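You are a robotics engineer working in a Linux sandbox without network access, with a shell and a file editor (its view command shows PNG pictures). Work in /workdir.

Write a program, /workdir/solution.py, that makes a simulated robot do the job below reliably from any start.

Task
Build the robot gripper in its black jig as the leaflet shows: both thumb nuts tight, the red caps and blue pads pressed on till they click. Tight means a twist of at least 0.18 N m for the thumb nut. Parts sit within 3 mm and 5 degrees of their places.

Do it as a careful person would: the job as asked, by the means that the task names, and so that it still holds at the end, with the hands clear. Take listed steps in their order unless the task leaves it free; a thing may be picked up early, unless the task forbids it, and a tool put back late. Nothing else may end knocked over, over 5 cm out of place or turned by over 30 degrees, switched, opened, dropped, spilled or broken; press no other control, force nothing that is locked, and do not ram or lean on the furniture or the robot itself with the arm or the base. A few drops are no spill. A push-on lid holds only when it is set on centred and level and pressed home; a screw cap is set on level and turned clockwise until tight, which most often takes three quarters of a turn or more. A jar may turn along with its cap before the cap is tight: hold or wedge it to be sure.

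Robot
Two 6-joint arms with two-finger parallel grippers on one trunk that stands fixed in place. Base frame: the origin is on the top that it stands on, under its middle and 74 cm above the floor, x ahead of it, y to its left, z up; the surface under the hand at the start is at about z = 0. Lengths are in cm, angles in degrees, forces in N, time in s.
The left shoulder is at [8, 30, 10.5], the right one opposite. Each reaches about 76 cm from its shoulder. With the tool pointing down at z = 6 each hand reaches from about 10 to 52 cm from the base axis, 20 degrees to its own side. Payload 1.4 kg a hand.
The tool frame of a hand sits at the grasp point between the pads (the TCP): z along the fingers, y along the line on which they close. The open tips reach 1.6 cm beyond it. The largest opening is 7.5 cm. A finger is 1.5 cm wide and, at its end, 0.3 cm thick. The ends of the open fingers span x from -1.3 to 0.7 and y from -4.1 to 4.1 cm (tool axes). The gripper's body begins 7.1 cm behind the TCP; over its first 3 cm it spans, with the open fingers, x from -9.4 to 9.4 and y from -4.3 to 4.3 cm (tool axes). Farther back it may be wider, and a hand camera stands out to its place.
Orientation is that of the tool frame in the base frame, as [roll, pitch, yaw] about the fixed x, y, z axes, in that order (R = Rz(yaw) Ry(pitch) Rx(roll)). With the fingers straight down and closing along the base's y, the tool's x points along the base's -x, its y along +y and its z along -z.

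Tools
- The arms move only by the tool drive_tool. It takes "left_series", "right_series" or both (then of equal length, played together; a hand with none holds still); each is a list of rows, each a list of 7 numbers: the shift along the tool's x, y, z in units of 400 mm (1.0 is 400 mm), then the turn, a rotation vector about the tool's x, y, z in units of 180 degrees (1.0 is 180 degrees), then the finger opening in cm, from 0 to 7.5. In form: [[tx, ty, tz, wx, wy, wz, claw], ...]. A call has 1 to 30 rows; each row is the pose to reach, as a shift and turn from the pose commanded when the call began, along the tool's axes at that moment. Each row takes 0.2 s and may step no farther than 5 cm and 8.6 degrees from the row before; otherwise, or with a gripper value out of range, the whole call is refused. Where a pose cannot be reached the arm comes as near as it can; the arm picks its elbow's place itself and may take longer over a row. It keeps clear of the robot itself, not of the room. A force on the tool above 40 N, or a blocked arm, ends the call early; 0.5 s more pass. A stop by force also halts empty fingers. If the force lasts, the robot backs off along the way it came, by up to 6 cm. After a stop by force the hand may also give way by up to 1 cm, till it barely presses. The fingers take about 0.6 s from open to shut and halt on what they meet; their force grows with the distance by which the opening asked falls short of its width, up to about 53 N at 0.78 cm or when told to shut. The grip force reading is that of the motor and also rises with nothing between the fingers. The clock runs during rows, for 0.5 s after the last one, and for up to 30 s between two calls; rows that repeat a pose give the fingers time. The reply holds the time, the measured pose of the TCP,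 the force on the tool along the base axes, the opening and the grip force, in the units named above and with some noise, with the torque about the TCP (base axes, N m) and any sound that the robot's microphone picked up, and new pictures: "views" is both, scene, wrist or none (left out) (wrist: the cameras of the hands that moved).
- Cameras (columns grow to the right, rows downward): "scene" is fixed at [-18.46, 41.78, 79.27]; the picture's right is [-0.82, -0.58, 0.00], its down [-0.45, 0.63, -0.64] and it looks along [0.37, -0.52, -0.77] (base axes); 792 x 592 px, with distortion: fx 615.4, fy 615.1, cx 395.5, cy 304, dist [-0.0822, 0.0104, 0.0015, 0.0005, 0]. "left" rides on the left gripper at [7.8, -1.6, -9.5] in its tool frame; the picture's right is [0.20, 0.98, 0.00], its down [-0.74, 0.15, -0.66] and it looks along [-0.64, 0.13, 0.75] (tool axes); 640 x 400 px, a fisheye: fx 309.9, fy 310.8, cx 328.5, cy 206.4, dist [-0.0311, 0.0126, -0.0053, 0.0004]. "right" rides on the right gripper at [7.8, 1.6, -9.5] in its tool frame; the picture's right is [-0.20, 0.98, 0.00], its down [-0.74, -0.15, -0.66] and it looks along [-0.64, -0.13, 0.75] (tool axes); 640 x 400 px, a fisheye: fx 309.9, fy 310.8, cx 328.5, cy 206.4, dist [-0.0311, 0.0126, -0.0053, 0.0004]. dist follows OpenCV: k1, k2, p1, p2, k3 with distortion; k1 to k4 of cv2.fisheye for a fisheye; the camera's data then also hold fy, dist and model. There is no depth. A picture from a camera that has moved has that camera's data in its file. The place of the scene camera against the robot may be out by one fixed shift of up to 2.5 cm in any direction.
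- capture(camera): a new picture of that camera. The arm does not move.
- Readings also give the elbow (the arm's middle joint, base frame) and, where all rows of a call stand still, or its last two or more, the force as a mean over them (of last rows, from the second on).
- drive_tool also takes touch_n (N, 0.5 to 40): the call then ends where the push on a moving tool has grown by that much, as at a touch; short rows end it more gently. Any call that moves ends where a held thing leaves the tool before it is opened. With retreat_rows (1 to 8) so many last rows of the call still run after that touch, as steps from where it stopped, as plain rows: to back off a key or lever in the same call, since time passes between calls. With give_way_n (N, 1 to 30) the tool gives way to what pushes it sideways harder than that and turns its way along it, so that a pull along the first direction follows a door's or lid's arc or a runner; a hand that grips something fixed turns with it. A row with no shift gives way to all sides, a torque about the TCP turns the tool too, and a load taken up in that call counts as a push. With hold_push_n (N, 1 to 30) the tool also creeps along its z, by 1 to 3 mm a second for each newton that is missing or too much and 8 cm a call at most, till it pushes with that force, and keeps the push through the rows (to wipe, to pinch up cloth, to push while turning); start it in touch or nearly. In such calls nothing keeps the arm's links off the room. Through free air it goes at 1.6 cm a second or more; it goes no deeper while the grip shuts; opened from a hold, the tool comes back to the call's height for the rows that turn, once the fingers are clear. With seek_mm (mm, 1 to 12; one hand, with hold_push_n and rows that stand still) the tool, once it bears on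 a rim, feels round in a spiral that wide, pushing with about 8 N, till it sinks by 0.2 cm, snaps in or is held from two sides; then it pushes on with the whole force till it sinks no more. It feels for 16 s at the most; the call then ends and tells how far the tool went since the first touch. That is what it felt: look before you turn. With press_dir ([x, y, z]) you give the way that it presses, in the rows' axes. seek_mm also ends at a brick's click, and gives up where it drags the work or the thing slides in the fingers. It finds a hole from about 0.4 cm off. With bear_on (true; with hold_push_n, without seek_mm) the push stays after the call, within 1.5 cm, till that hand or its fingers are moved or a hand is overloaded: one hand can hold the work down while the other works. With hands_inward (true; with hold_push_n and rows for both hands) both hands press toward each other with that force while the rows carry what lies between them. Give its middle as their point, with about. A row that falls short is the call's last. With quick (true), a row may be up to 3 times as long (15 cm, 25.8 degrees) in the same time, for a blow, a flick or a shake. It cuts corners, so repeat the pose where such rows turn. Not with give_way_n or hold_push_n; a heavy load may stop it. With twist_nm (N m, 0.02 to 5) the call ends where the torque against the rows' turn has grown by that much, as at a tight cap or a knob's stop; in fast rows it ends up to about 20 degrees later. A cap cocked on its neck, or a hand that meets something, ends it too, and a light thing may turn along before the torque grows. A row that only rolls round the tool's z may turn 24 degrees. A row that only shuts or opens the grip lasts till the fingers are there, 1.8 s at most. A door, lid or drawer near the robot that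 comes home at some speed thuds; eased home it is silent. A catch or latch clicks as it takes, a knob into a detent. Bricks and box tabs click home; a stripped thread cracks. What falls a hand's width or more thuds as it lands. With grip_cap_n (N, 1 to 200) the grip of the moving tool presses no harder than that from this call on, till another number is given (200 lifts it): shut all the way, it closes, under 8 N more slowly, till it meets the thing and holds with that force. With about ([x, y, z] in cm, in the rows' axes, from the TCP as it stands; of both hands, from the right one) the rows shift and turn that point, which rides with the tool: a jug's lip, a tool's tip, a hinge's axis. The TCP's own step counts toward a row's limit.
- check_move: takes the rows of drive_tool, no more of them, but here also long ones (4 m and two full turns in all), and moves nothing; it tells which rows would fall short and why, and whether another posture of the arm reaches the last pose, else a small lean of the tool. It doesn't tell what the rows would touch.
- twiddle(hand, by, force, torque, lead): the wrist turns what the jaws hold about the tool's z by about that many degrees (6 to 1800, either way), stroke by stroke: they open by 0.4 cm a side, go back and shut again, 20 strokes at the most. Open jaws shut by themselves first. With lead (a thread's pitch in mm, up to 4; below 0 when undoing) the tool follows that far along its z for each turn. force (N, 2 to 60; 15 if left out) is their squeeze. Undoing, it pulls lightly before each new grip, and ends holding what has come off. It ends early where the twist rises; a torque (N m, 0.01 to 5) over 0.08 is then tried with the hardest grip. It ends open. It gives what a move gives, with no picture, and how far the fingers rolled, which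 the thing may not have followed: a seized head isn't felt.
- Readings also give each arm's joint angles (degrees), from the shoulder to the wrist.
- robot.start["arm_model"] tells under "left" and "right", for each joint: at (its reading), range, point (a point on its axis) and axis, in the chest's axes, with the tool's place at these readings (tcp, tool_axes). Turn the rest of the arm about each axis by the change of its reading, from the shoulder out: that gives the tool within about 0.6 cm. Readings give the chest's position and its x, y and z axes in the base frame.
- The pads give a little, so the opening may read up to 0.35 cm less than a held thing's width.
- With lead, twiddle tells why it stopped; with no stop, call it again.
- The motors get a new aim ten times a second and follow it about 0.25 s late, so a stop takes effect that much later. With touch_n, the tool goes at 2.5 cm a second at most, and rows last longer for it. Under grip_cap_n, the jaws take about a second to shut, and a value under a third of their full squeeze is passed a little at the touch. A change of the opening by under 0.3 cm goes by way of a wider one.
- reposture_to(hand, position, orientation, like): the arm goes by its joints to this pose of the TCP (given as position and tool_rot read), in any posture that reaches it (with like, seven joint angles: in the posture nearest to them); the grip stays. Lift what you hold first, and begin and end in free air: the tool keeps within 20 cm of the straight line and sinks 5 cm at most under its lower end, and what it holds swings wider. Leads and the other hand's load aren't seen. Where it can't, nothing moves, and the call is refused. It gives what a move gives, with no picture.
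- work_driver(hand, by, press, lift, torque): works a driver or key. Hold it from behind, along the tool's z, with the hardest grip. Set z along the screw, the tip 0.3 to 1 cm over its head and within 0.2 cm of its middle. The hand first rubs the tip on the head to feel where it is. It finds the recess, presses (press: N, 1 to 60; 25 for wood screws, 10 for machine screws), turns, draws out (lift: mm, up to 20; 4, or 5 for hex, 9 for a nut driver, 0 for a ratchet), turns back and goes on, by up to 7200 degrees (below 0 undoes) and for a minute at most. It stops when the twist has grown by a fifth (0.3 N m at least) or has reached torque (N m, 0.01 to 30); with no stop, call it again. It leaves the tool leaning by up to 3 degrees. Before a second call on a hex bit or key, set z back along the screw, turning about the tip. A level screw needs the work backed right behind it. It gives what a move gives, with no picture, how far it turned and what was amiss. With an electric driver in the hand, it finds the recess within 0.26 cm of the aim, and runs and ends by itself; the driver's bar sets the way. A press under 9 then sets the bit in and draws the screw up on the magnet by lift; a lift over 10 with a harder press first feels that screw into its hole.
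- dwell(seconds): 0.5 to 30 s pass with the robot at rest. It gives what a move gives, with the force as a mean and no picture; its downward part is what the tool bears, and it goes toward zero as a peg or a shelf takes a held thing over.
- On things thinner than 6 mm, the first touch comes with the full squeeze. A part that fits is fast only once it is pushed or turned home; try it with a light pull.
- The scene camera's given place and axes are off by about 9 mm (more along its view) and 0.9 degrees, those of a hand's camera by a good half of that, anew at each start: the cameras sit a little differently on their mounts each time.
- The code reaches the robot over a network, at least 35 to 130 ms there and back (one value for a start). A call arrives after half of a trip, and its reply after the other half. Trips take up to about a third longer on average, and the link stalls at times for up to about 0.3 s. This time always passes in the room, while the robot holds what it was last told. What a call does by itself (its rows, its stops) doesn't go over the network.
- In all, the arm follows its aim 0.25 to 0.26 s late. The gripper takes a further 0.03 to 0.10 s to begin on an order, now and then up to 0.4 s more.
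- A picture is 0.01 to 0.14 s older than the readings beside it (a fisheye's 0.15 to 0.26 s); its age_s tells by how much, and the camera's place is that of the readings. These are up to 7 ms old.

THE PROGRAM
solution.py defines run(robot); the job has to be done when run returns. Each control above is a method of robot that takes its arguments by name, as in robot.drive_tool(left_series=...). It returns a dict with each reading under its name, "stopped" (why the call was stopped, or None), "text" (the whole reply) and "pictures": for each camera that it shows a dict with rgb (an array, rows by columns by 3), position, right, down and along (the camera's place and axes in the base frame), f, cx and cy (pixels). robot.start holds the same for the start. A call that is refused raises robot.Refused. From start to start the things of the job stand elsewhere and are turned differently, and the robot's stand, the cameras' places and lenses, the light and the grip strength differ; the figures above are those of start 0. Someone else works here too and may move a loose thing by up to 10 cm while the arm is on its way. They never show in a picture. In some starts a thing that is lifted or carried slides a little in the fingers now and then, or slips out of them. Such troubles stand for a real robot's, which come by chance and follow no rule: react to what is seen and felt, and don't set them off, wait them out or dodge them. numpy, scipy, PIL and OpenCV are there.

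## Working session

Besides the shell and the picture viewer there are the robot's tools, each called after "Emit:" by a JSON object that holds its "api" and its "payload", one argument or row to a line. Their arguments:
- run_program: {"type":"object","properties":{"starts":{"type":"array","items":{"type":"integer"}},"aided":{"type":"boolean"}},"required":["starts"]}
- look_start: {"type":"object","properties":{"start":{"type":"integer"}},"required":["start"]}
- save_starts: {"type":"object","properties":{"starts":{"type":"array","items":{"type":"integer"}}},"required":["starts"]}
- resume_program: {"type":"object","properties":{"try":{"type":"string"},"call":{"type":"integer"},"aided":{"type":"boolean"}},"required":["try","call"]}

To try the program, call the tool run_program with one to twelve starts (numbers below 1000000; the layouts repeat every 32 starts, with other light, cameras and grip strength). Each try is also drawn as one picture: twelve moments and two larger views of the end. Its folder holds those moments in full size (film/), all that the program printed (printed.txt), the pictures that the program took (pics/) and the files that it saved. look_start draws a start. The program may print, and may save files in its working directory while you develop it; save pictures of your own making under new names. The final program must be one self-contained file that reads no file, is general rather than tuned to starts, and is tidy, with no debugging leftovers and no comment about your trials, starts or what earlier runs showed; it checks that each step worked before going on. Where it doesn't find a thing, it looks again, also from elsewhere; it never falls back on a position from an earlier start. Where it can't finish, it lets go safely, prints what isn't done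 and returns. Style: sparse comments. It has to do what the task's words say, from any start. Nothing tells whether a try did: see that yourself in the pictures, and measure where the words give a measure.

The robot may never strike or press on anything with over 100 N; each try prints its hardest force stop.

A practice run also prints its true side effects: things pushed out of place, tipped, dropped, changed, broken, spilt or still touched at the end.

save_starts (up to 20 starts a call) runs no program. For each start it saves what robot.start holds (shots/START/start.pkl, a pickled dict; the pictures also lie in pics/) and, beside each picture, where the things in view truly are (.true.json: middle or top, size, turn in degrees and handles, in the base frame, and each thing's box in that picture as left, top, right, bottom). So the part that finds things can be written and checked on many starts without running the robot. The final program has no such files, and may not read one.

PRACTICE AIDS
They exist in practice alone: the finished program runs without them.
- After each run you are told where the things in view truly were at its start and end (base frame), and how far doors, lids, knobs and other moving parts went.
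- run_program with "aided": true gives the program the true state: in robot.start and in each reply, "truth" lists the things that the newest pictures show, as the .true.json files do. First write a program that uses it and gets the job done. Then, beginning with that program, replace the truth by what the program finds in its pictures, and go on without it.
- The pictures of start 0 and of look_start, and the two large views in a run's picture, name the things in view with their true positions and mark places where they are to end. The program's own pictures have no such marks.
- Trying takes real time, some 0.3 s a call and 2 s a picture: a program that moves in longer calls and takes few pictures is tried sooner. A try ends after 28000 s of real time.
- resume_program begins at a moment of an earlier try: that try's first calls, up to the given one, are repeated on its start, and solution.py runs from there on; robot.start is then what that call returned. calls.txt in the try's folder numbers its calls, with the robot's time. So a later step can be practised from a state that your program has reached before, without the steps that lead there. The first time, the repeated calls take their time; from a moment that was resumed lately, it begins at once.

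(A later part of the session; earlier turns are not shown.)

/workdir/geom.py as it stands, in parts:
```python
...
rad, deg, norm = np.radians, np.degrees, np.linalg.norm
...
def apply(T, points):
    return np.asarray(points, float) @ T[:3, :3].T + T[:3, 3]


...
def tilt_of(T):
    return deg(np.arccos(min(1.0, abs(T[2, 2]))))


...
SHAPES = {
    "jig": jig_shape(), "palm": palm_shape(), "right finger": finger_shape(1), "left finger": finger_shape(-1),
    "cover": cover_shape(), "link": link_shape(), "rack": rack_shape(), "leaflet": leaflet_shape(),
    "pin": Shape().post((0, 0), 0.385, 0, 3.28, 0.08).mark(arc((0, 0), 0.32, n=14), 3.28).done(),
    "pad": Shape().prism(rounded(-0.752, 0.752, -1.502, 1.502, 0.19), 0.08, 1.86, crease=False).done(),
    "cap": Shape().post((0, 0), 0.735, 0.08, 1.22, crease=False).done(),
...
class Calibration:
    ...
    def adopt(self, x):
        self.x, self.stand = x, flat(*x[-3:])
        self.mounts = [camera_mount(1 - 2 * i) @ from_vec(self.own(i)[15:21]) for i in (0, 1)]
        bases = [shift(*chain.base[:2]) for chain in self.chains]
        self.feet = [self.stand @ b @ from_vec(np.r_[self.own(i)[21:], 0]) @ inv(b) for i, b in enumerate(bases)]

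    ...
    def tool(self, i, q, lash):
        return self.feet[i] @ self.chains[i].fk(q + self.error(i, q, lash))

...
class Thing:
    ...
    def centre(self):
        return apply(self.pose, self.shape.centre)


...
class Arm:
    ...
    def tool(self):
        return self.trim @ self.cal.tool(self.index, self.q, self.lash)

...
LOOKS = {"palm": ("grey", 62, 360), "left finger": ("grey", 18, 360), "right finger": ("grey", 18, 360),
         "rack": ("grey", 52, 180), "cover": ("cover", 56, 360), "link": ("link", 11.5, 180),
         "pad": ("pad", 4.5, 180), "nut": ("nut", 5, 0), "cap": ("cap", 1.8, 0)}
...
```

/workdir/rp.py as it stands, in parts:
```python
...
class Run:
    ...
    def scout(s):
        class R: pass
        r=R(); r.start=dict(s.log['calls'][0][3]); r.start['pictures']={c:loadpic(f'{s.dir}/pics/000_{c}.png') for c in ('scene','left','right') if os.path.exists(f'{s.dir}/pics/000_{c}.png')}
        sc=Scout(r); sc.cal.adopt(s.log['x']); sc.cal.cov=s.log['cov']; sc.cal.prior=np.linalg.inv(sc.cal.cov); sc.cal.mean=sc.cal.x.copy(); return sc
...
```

```bash
cd /workdir && cat > t_dev.py <<'E'
from rp import *
out=[]
for d in sorted(glob.glob('runs/020_*')):
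    r=Run(d); sc=r.scout(); V={v[0]:v for v in r.log['views']}; best={}
    for tag,kind,pose,sup,seen,_,_ in r.log['fits']:
        if tag in V and kind in LOOKS and sup>0.6 and norm(pose[:3,3])<21 and V[tag][4] is None and SHAPES[kind].radius>3:
            v=V[tag]; sc.cal.adopt(v[3]); P=sc.cal.tool(*v[1])@sc.cal.mounts[v[1][0]]@pose
            if abs(P[:2,3]).max()>11 and sup>best.get((tag,kind),(0,))[0]: best[tag,kind]=(sup,apply(P,SHAPES[kind].centre)[2]-SHAPES[kind].centre[2],tilt_of(P),kind)
    out+=best.values()
for k in LOOKS:
    a=np.array([o[1:3] for o in out if o[3]==k])
    if len(a): print(k,len(a),np.percentile(a[:,0],[0,5,50,95,100]),np.percentile(a[:,1],[50,95,100]))
E
python t_dev.py; sed -n 25,60p runs/023_start30/dbg.txt | cut -c1-200
```

```text
palm 17 [-0.05 -0.04  0.01  0.22  0.23] [0.16 0.39 0.45]
left finger 17 [-0.21 -0.09 -0.01  0.06  0.06] [0.11 0.27 0.3 ]
right finger 20 [-0.12 -0.11 -0.01  0.04  0.04] [0.13 0.22 0.26]
rack 48 [-0.05 -0.03  0.01  0.06  0.07] [0.06 0.13 0.16]
cover 17 [-0.09 -0.07  0.02  0.1   0.13] [0.17 0.35 0.4 ]
link 64 [-0.12 -0.04 -0.01  0.04  0.12] [0.06 0.12 0.15]
left finger right p0 r0 s0 w1.6 [ -8. -18.] seen 0.54 0.62 touch 0.03 width 1.55 held 0.66 0.66 [-0.01 -0.07  0.13] jig 0.84 creep [0.02 0.04 0.15] 4/0.0 [-0.07  0.04  0.05]  jig 0.84 check 0.68 0.71 
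right finger left p0 r-10 s0 w0.8 [-29.  24.] seen 0.60 0.71 width 0.68
  put down [-16. -18.] held 0.68 0.71 [-0.07  0.02 -0.87]
right finger right p0 r0 s0 w1.6 [-17. -15.] seen 0.63 0.71 touch -0.04 width 1.55
  DROP right finger [  9.01   9.19   6.65   0.     0.   -22.83] 213 TROUBLE dropped
right finger right p15 r0 s0 w1.6 [12. 11.] seen 0.62 0.70 TROUBLE the right finger lies otherwise than was thought
right finger right p15 r0 s0 w1.6 [12. 11.] TROUBLE the right finger is not where it was
right finger right p-8 r0 s0 w1.6 [5. 4.] TROUBLE the right finger is not where it was
right finger right p15 r0 s0 w1.6 [12. 12.] seen 0.62 0.70 TROUBLE the right finger lies otherwise than was thought
right finger right p15 r0 s0 w1.6 [12. 11.] TROUBLE the right finger is not where it was
right finger right p8 r0 s0 w0.8 [12. 12.] seen 0.54 0.68 TROUBLE the right finger lies otherwise than was thought
right finger right p-8 r0 s0 w0.8 [12. 11.] TROUBLE the right finger is not where it was
right finger right p8 r0 s0 w0.8 [12. 12.] seen 0.56 0.67 TROUBLE the right finger lies otherwise than was thought
right finger right p8 r0 s0 w0.8 [12. 11.] TROUBLE the right finger is not where it was
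right finger right p15 r0 s0 w0.8 [12. 12.] seen 0.56 0.70 TROUBLE the right finger lies otherwise than was thought
right finger right p0 r10 s0 w0.8 [12. 11.] TROUBLE the right finger is not where it was
right finger right p0 r10 s0 w0.8 [12. 11.] seen 0.54 0.66 TROUBLE the right finger lies otherwise than was thought
right finger right p15 r0 s0 w0.8 [12. 11.] TROUBLE the right finger is not where it was
RESULT GAVE UP ('right finger', 0) the right finger is not where it was
```

```bash
cd /workdir && ls && wc -l src/*
```

```text
ba.py
cal1.py
calls.py
dev.py
devsrc
dry.py
exp
fake.py
final.py
geom.py
geom_old.py
jigba.py
jigba2.py
jigba3.py
jigfit.pkl
jigobs.pkl
jigposes.pkl
jigs.pkl
kinfit.py
kinfit2.py
look.py
m_grip.py
m_jig.py
m_parts.py
mk.sh
mkfinal.sh
mm.py
mont.py
pics
prep.py
resume.txt
rp.py
runs
sf.py
shots
solution.py
src
src_bak1
src_bak2
src_bak3
src_bak4
start0
sub.py
summ.py
t1.py
t_13.py
t_det.py
t_dev.py
t_fake.py
t_far.py
t_held.py
t_jig.py
t_l10.py
t_none.py
t_oor.py
t_oor2.py
t_orc.py
t_orc2.py
t_orc3.py
t_per.py
t_pin.py
t_plan.py
t_push.py
t_rough.py
t_seat.py
t_see.py
t_sph.py
t_stop.py
t_tr.py
t_why.py
v
views.pkl
     5 src/0_head.txt
   123 src/a_geom.py
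    63 src/b_cam.py
   246 src/c_edges.py
   102 src/d_models.py
   119 src/e_calib.py
   319 src/f_arms.py
   243 src/g_find.py
   148 src/h_scout.py
   115 src/i_grasp.py
   286 src/j_handle.py
   251 src/k_build.py
    11 src/z_run.py
  2031 total
```

```bash
cd /workdir && cat src/j_handle.py
```

```text
# ---------------------------------------------------------------- handling parts

GIVE = 0.09    # how far the arm yields to each newton
PINCH = shift(z=TIP - 0.35)


def nearest_twin(kind, pose, like):
    if GRIPS[kind][0][1] is None:
        return pose @ turn(2, yaw_of(like) - yaw_of(pose))
    return min(twins(kind, pose), key=lambda twin: abs(wrap(yaw_of(twin) - yaw_of(like))))


def lowest_tip(arm):
    return apply(arm.tool, [(x, y * (arm.width / 2 + 0.2), TIP) for x in (-0.6, 0.6) for y in (-1, 1)])[:, 2].min()


class Handler(Scout):
    """Fetches parts, by way of a free spot on the table where no single grasp will do."""

    def stock(self, kind):
        return [t for t in self.bench.loose if t.kind == kind]

    def seatings(self, kind, seat):
        """The arms and grasps with which a part can be left at this seat, the easiest first."""
        for least in (1.2, 0.5, 0.1):
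            found = [(2 * put[0] + grasp.cost, arm, grasp) for grasp, arm in product(grasps(kind), self.arms)
                     if grasp.fits() and (put := to_leave(arm, grasp, seat, (), least))]
            if found:
                return sorted(found, key=lambda way: way[0])
        raise Trouble("the place of the %s is out of reach" % kind)

    def direct_ways(self, things, seatings, gone=None):
        """Ways to carry one of these things straight to its seat: cost, arm, grasp and thing."""
        ways = []
        for cost, arm, grasp in seatings:
            if ways and min(ways)[0] < cost + 1.5:
                break
            for thing in things:
                take = to_take(arm, grasp, thing.pose, [thing, gone])
                if take:
                    extra = arm.resting / 2 + 9 * (thing.quality < 0.5)
                    ways.append((cost + take[0] + extra, len(ways), arm, grasp, thing))
        return sorted(ways)

    def rough_ways(self, things):
        """Ways to get hold of one of these things at all."""
        ways = []
        for least in (0.7, 0.1):
            for grasp in grasps(things[0].kind, True):
                if len(ways) > 12 and min(ways)[0] < grasp.cost + 2.5 or len(ways) > 80:
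                    break
                for arm, thing in product(self.arms, things):
                    take = to_take(arm, grasp, thing.pose, [thing], least)
                    if take:
                        ways.append((take[0] + grasp.cost, len(ways), arm, grasp, thing))
            if ways:
                break
        return sorted(ways)

    def sight(self, view, thing):
        """Finds a thing anew under the hovering hand, and trims the arm to the table there."""
        if thing.kind == "pin":
            return self.sight_pin(view, thing)
        self.bench.last_seen = spot = apply(thing.pose, thing.shape.points.mean(0))
        view.find_parts()
        kinds = ("left finger", "right finger") if "finger" in thing.kind else (thing.kind,)
        seen = likeliest([view.search(kind, spot) for kind in kinds] + [view.fit_loose(thing.kind, thing.pose)])
        if thing.perched or thing.shape.radius > 3:
            perched = likeliest(view.fit_loose(thing.kind, shift(z=z) @ thing.pose, True) for z in (0, 0.6, -0.6)[:1 + 2 * thing.perched])
            seen = perched if perched and (not seen or perched.quality > seen.quality + 0.08) else seen
        self.bench.loose[:] = [t for t in self.bench.loose if t is not thing]
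        if seen is None or seen.fit.support < 0.6 or seen.quality < 0.42:
            raise Trouble("the %s is not where it was" % thing.kind)
        print(" seen %.2f %.2f" % (seen.quality, seen.fit.support), end="")  #DBG
        view.note(seen, surely=True)
        if seen.kind != thing.kind:
            raise Trouble("that was the other finger")
        if seen.perched: print(" perched", to_vec(seen.pose), end="")  #DBG
        view.arm.trim = np.eye(4) if seen.perched else seen.pose @ inv(view.camera @ seen.fit.pose)
        return seen

    def sight_pin(self, view, pin):
        self.bench.loose[:] = [t for t in self.bench.loose if t.kind != "pin"]
        if not self.stock("rack"):
            raise Trouble("the rack is not where it was")
        rack = self.sight(view, max(self.stock("rack"), key=lambda t: t.quality))
        pin = min(self.stock("pin"), key=lambda t: norm(t.pose[:3, 3] - pin.pose[:3, 3]), default=pin)
        camera = view.arm.trim @ view.camera
        fit = Fit(view.picture, pin.shape, inv(camera) @ pin.pose, sure(0.08, 0.08, 0.03, 1, 1, 0.1),
                  view.blockers()[:1] + [(rack.shape, rack.fit.pose, -0.02)], (5, 3))
        print(" pin %.2f" % fit.support, end="")  #DBG
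        if fit.support > 0.45:
            pin.pose = flat(*apply(camera @ fit.pose, (0, 0, 2.4))[:2], 0, pin.pose[2, 3])
        return pin

    def look_for(self, kind):
        """Searches round the place where a part was last seen, then everywhere."""
        spot, sought = self.bench.last_seen, "rack" if kind == "pin" else kind
        cells = np.vstack([self.table_cells(), [(x, y, 5.5) for x, y in product(range(-9, 10, 3), repeat=2)]])
        self.bench.emptied.clear()
        for rack in self.stock("rack") * (kind == "pin"):
            self.bench.fill_rack(rack)
        for reach in (13, 200):
            near = cells[norm((cells - spot)[:, :2], axis=1) < reach]
            weights = np.ones(len(near))
            for arm in sorted(self.arms, key=lambda a: norm(a.foot - spot) + 15 * a.resting):
                if self.missing([sought]):
                    self.park(arm.other)
                    for view in self.survey(arm, near, weights, [sought]):
                        if self.missing([sought]) and sought != "rack":
                            view.find_perched(sought, near)
            if self.stock(kind):
                return
        raise Lost("no %s is to be found" % kind)

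    def touch_down(self, arm):
        """Feels for the table with the fingertips and trims the arm's height to it."""
        if arm.move(shift(z=0.45 - lowest_tip(arm)) @ arm.tool) and lowest_tip(arm) > 1:
            raise Trouble("the hand cannot get down to the table")
        arm.press(3)
        print(" touch %.2f" % lowest_tip(arm), end="")  #DBG
        if abs(lowest_tip(arm)) > 0.55:
            raise Trouble("a fingertip landed on something")
        arm.trim = shift(z=-lowest_tip(arm)) @ arm.trim
        arm.rise(3 * GIVE + 0.1)

    def pick(self, arm, grasp, thing):
        kind, upright = thing.kind, thing.kind == "pin"
        print("\n%s %s p%d r%d s%d w%.1f" % (kind, arm.name, grasp.pitch, grasp.roll, grasp.skew, grasp.width), thing.centre[:2].round(), end="")  #DBG
        self.park(arm.other)
        aimed = twin_of(to_take(arm, grasp, thing.pose, [thing], 1.2) or to_take(arm, grasp, thing.pose, [thing], 0.05))
        self.bench.failed.append(aimed @ grasp.tool)
        arm.travel(backed(aimed @ grasp.tool, HOVER, upright), grasp.wide, look=True)
        thing = self.sight(View(arm), thing)
        pose = nearest_twin(kind, thing.pose, aimed)
        tool, hover = pose @ grasp.tool, arm.tool
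        self.bench.failed.pop()
        if norm(to_vec(inv(aimed) @ pose) / (1, 1, 1, 8, 8, 8)) > 1.2:
            raise Trouble("the %s lies otherwise than was thought" % kind)
        room = strain(arm, tool, grasp.wide, [thing], 2, upright, 0.05, 0.02)
        self.bench.failed.append(tool)
        if not room:
            raise Trouble("there is no room for the hand")
        try:
            arm.settle(backed(tool, 1.9, upright), 0.12)
            self.take_hold(arm, grasp, thing, tool)
            self.bench.failed.pop()
        finally:
            if not arm.held:
                arm.grip(grasp.wide)
            arm.rise(2.0 if upright or thing.perched else 0.7)
            arm.move(hover)

    def take_hold(self, arm, grasp, thing, tool):
        low = grasp.tips < 1 and not thing.perched
        if low:
            arm.move(backed(tool, 0.45 - grasp.tips, False))
            self.touch_down(arm)
        arm.settle(tool, 0.1, 4)
        if grasp.roll:
            narrow = max(grasp.width + 0.4, (grasp.wide + grasp.width) / 2 - 0.3)
            arm.move(shift(z=(narrow - grasp.wide) / 2 * abs(tool[2, 1])) @ tool, opening=narrow)
            if low:
                arm.press(2)
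                arm.rise(GIVE)
        slip = to_vec(inv(tool) @ arm.tool) * (1, 0, not grasp.roll, 0, 1, 0)
        if grasp.roll or grasp.skew:
            arm.grip(0, grip_cap_n=8)
        arm.grip(0, grip_cap_n=200)
        print(" width %.2f" % arm.width, end="")  #DBG
        if thing.kind == "pin":
            self.bench.emptied.append(thing.pose[:3, 3])
            self.bench.loose[:] = [t for t in self.bench.loose if t is not thing]
        if not -0.4 < arm.width - grasp.width < (1.0 if grasp.skew or grasp.roll else 0.2):
            raise Trouble("the jaws missed the %s" % thing.kind)
        self.bench.loose[:] = [t for t in self.bench.loose if t is not thing]
        arm.held = Thing(thing.kind, inv(grasp.square @ from_vec(slip)))
        arm.held.width = grasp.width

    def feel_held(self, view, margin=0.06):
        """Finds how the held part lies between the jaws; returns the angle by which it has swung there."""
        arm, held = view.arm, view.arm.held
        back, jaws, slack = inv(arm.mount), view.blockers()[:1], carried(PINCH, held.pose)

        def fit(slide, swing, *sigmas):
            start = back @ PINCH @ shift(z=slide) @ turn(1, swing) @ inv(PINCH) @ held.pose
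            prior = np.linalg.inv(slack @ np.diag(np.square(sigmas)) @ slack.T)
            return Fit(view.picture, held.shape, start, prior, jaws, (8, 5, 3, 2), back @ held.pose)

        firm = fit(0, 0, 0.12, 0.04, 0.1, 0.6, 1.0, 0.6)
        slid = max((fit(z, a, 0.2, 0.05, 0.4, 0.8, 12, 0.8) for z in (0, 0.4) for a in (0, -10, 10, -22, 22)),
                   key=lambda f: f.support * f.seen)
        best = slid if slid.support > firm.support + margin and slid.seen > 0.8 * firm.seen else firm
        moved = to_vec(inv(PINCH) @ arm.mount @ best.pose @ inv(held.pose) @ PINCH)
        print(" held %.2f %.2f" % (firm.support, slid.support), moved[[0, 2, 4]], end="")  #DBG
        held.pose = arm.mount @ best.pose
        return moved[4]

    def free_spot(self, arm, grasp, thing, origin, seatings):
        """A pose on the table where this grasp can leave a thing, if possible one from which it gets to its seat."""
        cells, others = self.table_cells(), [t for t in self.bench.loose if t is not thing] + [self.bench.jig]
        others.append(Thing("feet", self.cal.stand, shape=FEET))
        free = np.min([t.shape.distance(apply(inv(t.pose), cells)) for t in others] + [self.bench.distance(cells) - 3], 0)
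        spots = cells[(free > min(thing.shape.radius, 4) + 1) & (cells[:, 1] > -25)]
        awkward = np.maximum(abs(cdist(spots[:, :2], [a.foot[:2] for a in self.arms]) - 30) - 8, 0)
        awkward = awkward[:, arm.index] + awkward[:, [a.index for _, a, _ in seatings[:9]]].min(1)
        order = np.argsort(awkward + 0.3 * norm(spots - origin, axis=1) + self.rng.uniform(0, 6, len(spots)))
        options = []
        for spot in spots[np.r_[np.repeat(order[:40], 4), order[40:160]]]:
            pose = flat(*spot[:2], self.rng.uniform(0, 360)) @ shift(*-thing.shape.centre[:2])
            near = [t for t in others if norm(t.centre - spot) < t.shape.radius + thing.shape.radius + 3]
            put = gap_to(near, thing.shape, pose) > 1.6 and to_leave(arm, grasp, pose, but=[thing])
            if put:
                ways = self.direct_ways([Thing(thing.kind, pose, 1.0)], seatings, thing)
                options.append((put[0] + (ways[0][0] if ways else 99), put[1]))
                if sum(cost < 99 for cost, _ in options) > 5:
                    break
        if not options:
            raise Trouble("no free spot for the %s" % thing.kind)
        return easiest(options)

    def put_down(self, arm, grasp, pose):
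        held = arm.held
        print("\n  put down", pose[:2, 3].round(), end="")  #DBG
        arm.travel(shift(z=HOVER) @ pose @ grasp.square, look=True)
        view = View(arm)
        view.find_parts()
        if gap_to(self.bench.loose, held.shape, pose) < 0.7:
            raise Trouble("the spot for the %s is taken" % held.kind)
        self.feel_held(view)
        tool = pose @ inv(held.pose)
        tool = tool if arm.solve(tool, 1) is not None and arm.solve(shift(z=HOVER) @ tool, 1) is not None else pose @ grasp.square
        arm.move(shift(z=1.5) @ tool)
        arm.move(shift(z=0.6) @ tool)
        arm.press(3, 8)
        arm.rise(2 * GIVE)
        self.bench.loose.append(Thing(held.kind, on_table(arm.tool @ held.pose), 0.55))
        self.let_go(arm, max(grasp.free, arm.width + 1))

    def set_aside(self, arm, grasp, seatings):
        """Empties the hand: at a free spot if one can be reached, else gently where it is."""
        for _ in range(4):
            with suppress(Trouble):
                if arm.held:
                    self.put_down(arm, grasp, self.free_spot(arm, grasp, arm.held, arm.tool[:3, 3], seatings)[1])
        if arm.held:
            self.bench.last_seen = arm.tool[:3, 3] * (1, 1, 0)
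            arm.press(3, 30)
            self.let_go(arm, grasp.free)

    def let_go(self, arm, opening):
        arm.held = None
        arm.grip(opening)
        arm.rise(HOVER)

    def relay(self, things, seatings):
        """Moves one of these things to a spot from which it can be carried straight to its seat."""
        plans = []
        for cost, _, arm, grasp, thing in self.rough_ways(things)[:8]:
            with suppress(Trouble):
                onward, pose = self.free_spot(arm, grasp, thing, thing.centre, seatings)
                plans.append((cost + onward / 2, arm, grasp, thing, pose))
                if onward < 99:
                    break
        if not plans:
            self.bench.loose[:] = [t for t in self.bench.loose if t not in things]
            raise Trouble("the %s cannot be reached" % things[0].kind)
        _, arm, grasp, thing, pose = easiest(plans)
        try:
            self.pick(arm, grasp, thing)
            self.put_down(arm, grasp, pose)
        finally:
            self.set_aside(arm, grasp, seatings)

    def way_to(self, kind, seatings):
        """The arm, grasp and thing with which to fill a seat."""
        if not self.stock(kind):
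            self.look_for(kind)
        for _ in range(3):
            ways = self.direct_ways(self.stock(kind), seatings)
            if ways:
                return ways[0][2:]
            self.relay(self.stock(kind), seatings)
        raise Trouble("the %s cannot be brought to its place" % kind)
```

```bash
cd /workdir && cat src/g_find.py
```

```text
# ---------------------------------------------------------------- looking

def lock_on(picture, shape, poses, reach, blockers=(), every=2):
    """The best of these poses once each has been slid over the picture, and its score."""
    best = 0.0, poses[0]
    for pose in poses:
        trace = Trace(picture, shape, pose, blockers, every)
        if len(trace.p) > 4:
            step, score = trace.slide(reach)
            if score > best[0]:
                best = score, panned(picture, pose, trace.uv.mean(0), step)
    return best


def spot_jig(picture, slop):
    """The jig's pose in the robot's base frame, from a camera whose axes are off by up to `slop` degrees."""
    cell, shape = 0.6, SHAPES["jig"]
    xy = np.stack(np.meshgrid(np.arange(-35, 85, cell), np.arange(-70, 70, cell)), -1)
    points = apply(inv(picture.given), np.dstack([xy, np.full(xy.shape[:2], JIG[2, 3])]))
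    uv = picture.lens.project(points)
    shown = picture.lens.shows(uv) & (points[..., 2] > 1)
    light = sample(cv2.GaussianBlur(picture.colour[..., 0], (0, 0), 1), uv)
    dark = (np.clip((0.5 - light / np.percentile(light[shown], 70)) / 0.15, -1, 1) * shown).astype(np.float32)
    patch, scores = np.stack(np.meshgrid(*[np.arange(-28, 29) * cell] * 2), -1), []
    for yaw in range(0, 180, 6):
        outside = (abs(patch @ turn(2, yaw)[:2, :2]) - (9.5, 10.7)).max(-1)
        plate, ring = outside < 0, (outside > 0.3) & (outside < 2.5)
        scores.append(cv2.filter2D(dark, -1, plate / plate.sum() - ring / ring.sum(), borderType=cv2.BORDER_CONSTANT))
    scores = np.array(scores)
    peaks = np.argwhere((scores == ndimage.maximum_filter(scores, (5, 9, 9), mode="wrap")) & (scores > 0.5))
    best = 0.0, None
    for k, row, column in sorted(peaks, key=lambda i: -scores[tuple(i)])[:6]:
        for flip in (0, 180):
            pose = inv(picture.given) @ flat(*xy[row, column], 6 * k + flip) @ JIG
            tries = [pose @ flat(0, 0, a, z) for a in np.arange(-3 - slop, 4 + slop, 3) for z in np.arange(-slop, slop + 1, 3) / 2]
            pose = lock_on(picture, shape, tries, 12 + 4 * slop, every=3)[1]
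            fit = Fit(picture, shape, pose, sure(2, 2, 1.5, 1 + slop, 1 + slop, 5), reaches=(5 + slop, 5, 3, 2))
            score = fit.support * fit.seen / fit.whole
            if score > best[0]:
                best = score, picture.given @ fit.pose
    return best


# A part's colour against the table's, as log(red / green) and log(blue / green).
TINTS = {"table": (0, 0), "grey": (-0.04, 0.15), "cap": (1.0, -0.04), "link": (0.6, -0.9), "nut": (0.17, -0.65),
         "pad": (-0.95, 0.55), "cover": (-0.48, 0.53)}
# Each kind's tint, its area from above and the turn after which it looks the same.
LOOKS = {"palm": ("grey", 62, 360), "left finger": ("grey", 18, 360), "right finger": ("grey", 18, 360),
         "rack": ("grey", 52, 180), "cover": ("cover", 56, 360), "link": ("link", 11.5, 180),
         "pad": ("pad", 4.5, 180), "nut": ("nut", 5, 0), "cap": ("cap", 1.8, 0)}
CELL = 0.25


def on_table(pose):
    return flat(*pose[:2, 3], yaw_of(pose))


def all_yaws(kind):
    return np.arange(0, LOOKS[kind][2] or 1, 8.0 if SHAPES[kind].radius > 3 else 15.0)


def likeliest(things):
    return max(filter(None, things), key=lambda t: t.quality, default=None)


def find_leaflet(picture, camera, blockers=()):
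    """The leaflet's best-fitting place behind the jig."""
    shape, back, best = SHAPES["leaflet"], inv(camera), Thing("leaflet", np.eye(4))
    steps = np.stack(np.meshgrid(np.arange(-5, 5, 0.35), np.arange(-4, 4, 0.35), [0.0]), -1).reshape(-1, 1, 3)
    for x in (-6, 4):
        for yaw in np.arange(-6, 7, 1.5):
            pose = flat(x, 19, yaw)
            trace = Trace(picture, shape, back @ pose, blockers, 3)
            if trace.weight.sum() < 0.3 * trace.whole:
                break
            scores = trace.scores(picture.lens.project(apply(back, apply(pose, trace.p) + steps)))
            if scores.max() > best.quality:
                best = Thing("leaflet", shift(*steps[scores.argmax(), 0]) @ pose, scores.max())
    return best


class View:
    """A hand camera's picture, with the arm's state when it was taken."""

    def __init__(self, arm):
        self.arm, self.cal, self.bench = arm, arm.cal, arm.bench
        self.picture = Picture(arm.reply["pictures"][arm.name])
        self.state, self.jaws = (arm.index, arm.q, arm.lash), jaw_shape(round(arm.width, 1))

    @property
    def camera(self):
        return self.cal.tool(*self.state) @ self.arm.mount

    def blockers(self, things=(), margin=0.12):
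        back, held = inv(self.camera), self.arm.held
        found = [(self.jaws, inv(self.arm.mount), 0.15)] + [(t.shape, back @ t.pose, margin) for t in things]
        return found + ([(held.shape, inv(self.arm.mount) @ held.pose, 0.2)] if held else [])

    def prior(self, seen, *sigmas):
        return np.linalg.inv(self.cal.doubt(*self.state, seen) + np.diag(np.square(sigmas)))

    def learn_jaws(self):
        pose = inv(self.arm.mount)
        tries = [pose @ flat(0, 0, a) @ shift(-0.64 * d, 0, 0.75 * d) for a in (-2, 0, 2) for d in (-1, -0.5, 0, 0.5, 1)]
        start = lock_on(self.picture, self.jaws, tries, 45)[1]
        fit = Fit(self.picture, self.jaws, start, sure(0.6, 0.6, 0.6, 2, 2, 2), reaches=(12, 6, 3, 2), mean=pose)
        if fit.support > 0.6:
            self.cal.learn("jaws", *self.state, fit)
        return fit.support > 0.6

    def learn_jig(self, on_it=()):
        shape, pose = SHAPES["jig"], inv(self.camera) @ JIG
        blockers, start = self.blockers([*self.bench.built, *on_it], 0.3), pose
        spread = np.sqrt(np.diag(self.cal.doubt(*self.state, pose)))
        if spread[:2].max() > 0.2:
            yaws, lifts = np.arange(-int(spread[5]), int(spread[5]) + 1) * 2.5, np.arange(-int(spread[2] * 2), int(spread[2] * 2) + 1)
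            start = lock_on(self.picture, shape, [pose @ flat(0, 0, a, z) for a in yaws for z in lifts], 60, blockers, 3)[1]
        reaches = (12, 8, 5, 3) if spread[:2].max() > 0.2 else (6, 3)
        fit = Fit(self.picture, shape, start, self.prior(pose, *[0.1] * 6) / 4, blockers, reaches, pose)
        if fit.support < 0.68 or fit.seen < 90:
            return None
        self.cal.learn("jig", *self.state, fit)
        return fit

    def table_map(self):
        """The table from above: each cell's place, and its tint's number or -1 where it is not seen."""
        (x0, y0), (x1, y1) = self.bench.FREE
        cells = np.stack(np.meshgrid(np.arange(x0, x1, CELL), np.arange(y0, y1, CELL), [0.7]), -1)[:, :, 0]
        coarse = cells[2::4, 2::4]
        shown = self.arm.sees(self.state[1], coarse.reshape(-1, 3)).reshape(coarse.shape[:2])
        shown = np.kron(shown, np.ones((4, 4))) > 0
        tints = np.full(shown.shape, -1)
        if shown.sum() > 1000:
            rgb = sample(cv2.GaussianBlur(self.picture.rgb, (0, 0), 1.0), self.picture.lens.project(apply(inv(self.camera), cells[shown])))
            logs = np.log(rgb + np.float32(8))
            chroma = logs[:, ::2] - logs[:, 1:2]
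            chroma -= np.median(chroma[(logs[:, 1] > np.percentile(logs[:, 1], 80) - 0.7) & (chroma[:, 1] < np.percentile(chroma[:, 1], 70))], 0)
            tints[shown] = cdist(chroma * (1, 0.7), np.array(list(TINTS.values())) * (1, 0.7)).argmin(1)
        return cells, tints

    def fit_loose(self, kind, pose, perched=False):
        """A part refined from about this pose, flat on the table or perched on other things; or None."""
        shape, seen, spin = SHAPES[kind], inv(self.camera) @ pose, 12 if LOOKS[kind][2] else 0.1
        prior = self.prior(seen, 1, 1, *((0.8, 10, 10) if perched else (0.03, 0.2, 0.2)), spin)
        blockers = self.blockers(self.bench.screens(pose[:3, 3]), -0.3 if perched else 0.12)
        fit = Fit(self.picture, shape, seen, prior, blockers, (8, 5, 3, 2)[not perched:])
        if fit.support < 0.55 or fit.seen < 0.35 * fit.whole:
            return None
        share = min(1.0, fit.seen / Trace(self.picture, shape, fit.pose).weight.sum(), 1.6 * fit.seen / fit.whole)
        pose = self.rested(shape, self.camera @ fit.pose) if perched else on_table(self.camera @ fit.pose)
        thing = Thing(kind, pose, fit.support * share ** 0.5 - norm(fit.pose[:3, 3]) / 200)
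        thing.fit, thing.perched = fit, perched
        return thing

    def rested(self, shape, pose):
        """The pose, brought nearer along the line of sight if it sinks a little into the table or the jig."""
        points, sight = apply(pose, shape.points), self.camera[:3, 3] - apply(pose, shape.centre)
        sunk = -min(0, points[:, 2].min(), SHAPES["jig"].distance(points - JIG[:3, 3]).min())
        return shift(*sight / sight[2] * min(sunk, 0.3)) @ pose

    def matches(self, kind, spot, yaws, reach):
        """Level poses within reach of a spot at which a part's outline lies on edges, each after its score."""
        shape, back, found = SHAPES[kind], inv(self.camera), []
        reach = int(np.clip(reach * self.picture.lens.f[0] / norm(apply(back, spot)), 5, 55))
        blockers = self.blockers(self.bench.screens(spot))
        for yaw in yaws:
            pose = flat(*spot[:2], yaw, spot[2]) @ shift(*-shape.points[:, :2].mean(0))
            trace = Trace(self.picture, shape, back @ pose, blockers, 2 if shape.radius > 3 else 1)
            if trace.weight.sum() > 0.25 * trace.whole:
                step, score = trace.slide(reach)
                centre = apply(pose, shape.centre)
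                ray = self.camera[:3, :3] @ self.picture.lens.rays(self.picture.lens.project(apply(back, centre)) + step)
                moved = self.camera[:3, 3] + ray * (centre[2] - self.camera[2, 3]) / ray[2]
                found.append((score, shift(*moved - centre) @ pose))
        return sorted(found, key=lambda match: -match[0])

    def search(self, kind, spot, axis=None):
        """The best fit of this kind of part near a spot on the table, at any turn or along an axis."""
        yaws = all_yaws(kind) if axis is None else [a + axis + b for a in range(0, LOOKS[kind][2], 180) for b in range(-16, 17, 4)]
        tries = self.matches(kind, np.r_[spot[:2], 0], yaws, 0.5 + SHAPES[kind].radius / 3)
        return likeliest(self.fit_loose(kind, pose) for _, pose in tries[:4])

    def find_perched(self, kind, cells):
        """Looks over these cells for a part that has fallen on the jig or on other parts."""
        things, fits = [self.bench.jig, *self.bench.built, *self.bench.loose], []
        cells = cells[self.arm.sees(self.state[1], cells * (1, 1, 0) + (0, 0, 5.5)) > 0.5]
        for xy in np.unique(np.round(cells[:, :2] / 6) * 6, axis=0):
            tops = [apply(t.pose, t.shape.points)[:, 2].max() for t in things if t.shape.distance(apply(inv(t.pose), [(*xy, 1)]))[0] < 4]
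            tries = [m for z in np.arange(0.4, max(tops, default=0), 0.8) for m in self.matches(kind, np.r_[xy, z], all_yaws(kind), 3.3)]
            fits += [self.fit_loose(kind, pose, True) for _, pose in sorted(tries, key=lambda match: -match[0])[:4]]
        self.all_fits = fits  #DBG
        best = likeliest(t for t in fits if t and self.is_perched(t))
        if best and best.quality > 0.46:
            self.note(best)

    def is_perched(self, thing):
        """Whether a part could truly lie like this, and is none of those already built in."""
        lowest = apply(thing.pose, thing.shape.points)[:, 2].min()
        return lowest > -0.2 and tilt_of(thing.pose) < 40 and all(norm(t.centre - thing.centre) > 1.5 for t in self.bench.built if t.kind == thing.kind)

    def blobs(self, cells, tints):
        """Patches that are not table: the kinds each may be, its middle, and its axis if it has one."""
        for number, tint in list(enumerate(TINTS))[1:]:
            mask = cv2.morphologyEx(np.uint8(tints == number), cv2.MORPH_CLOSE, np.ones((3, 3)))
            mask = cv2.morphologyEx(mask, cv2.MORPH_OPEN, np.ones((3, 3)))
            labels, count = ndimage.label(cv2.dilate(mask, np.ones((3, 3))))
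            for label in range(1, count + 1):
                points = cells[(labels == label) & (mask > 0)]
                kinds = [kind for kind, (t, area, _) in LOOKS.items() if t == tint and 0.35 < len(points) * CELL ** 2 / area < 2 + 3 / area ** 0.5]
                if kinds:
                    sizes, axes = np.linalg.eigh(np.cov(points[:, :2].T))
                    yield kinds, points.mean(0), deg(np.arctan2(axes[1, 1], axes[0, 1])) if sizes[1] > 3.5 * sizes[0] else None

    def find_parts(self):
        """Brings the list of loose parts up to date with this picture."""
        cells, tints = self.table_map()
        loose = self.bench.loose
        for thing in list(loose):
            under = tints[norm(cells[..., :2] - apply(thing.pose, thing.shape.points.mean(0))[:2], axis=-1) < 1.6]
            if thing.kind in LOOKS and (under == 0).all():
                loose.remove(thing)
        for kinds, spot, axis in self.blobs(cells, tints):
            best = likeliest(t for t in loose if t.kind in kinds and norm(t.centre - spot) < 1 + t.shape.radius / 3)
            known = best and best.quality > 0.75 - norm(spot - self.camera[:3, 3]) / 200
            best = known and self.fit_loose(best.kind, best.pose, best.perched) or likeliest(
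                self.search(kind, spot, {"link": axis and axis + 90, "rack": axis, "cover": axis}.get(kind)) for kind in kinds)
            if best and best.quality > 0.4:
                self.note(best)

    def note(self, thing, surely=False):
        """Enters a part in the list, unless a better sighting claims its place and is not belied here."""
        rivals = [t for t in self.bench.loose if t.kind in LOOKS and norm(t.centre - thing.centre) < 9
                  and (norm(t.centre - thing.centre) < 1 or gap_to([t], thing.shape, thing.pose) < -0.2)]
        if thing.fit.support > 0.7 and thing.fit.seen > 80 and thing.quality > 0.55 and not thing.perched:
            self.cal.learn(thing.kind, *self.state, thing.fit)
        for rival in () if surely else rivals:
            if rival.quality > thing.quality and (thing.quality < 0.55 or self.fit_loose(rival.kind, rival.pose, rival.perched)):
                return
        self.bench.loose[:] = [t for t in self.bench.loose if t not in rivals] + [thing]
        if thing.kind == "rack" and (surely or thing.quality > 0.5):
            self.bench.fill_rack(thing)
```

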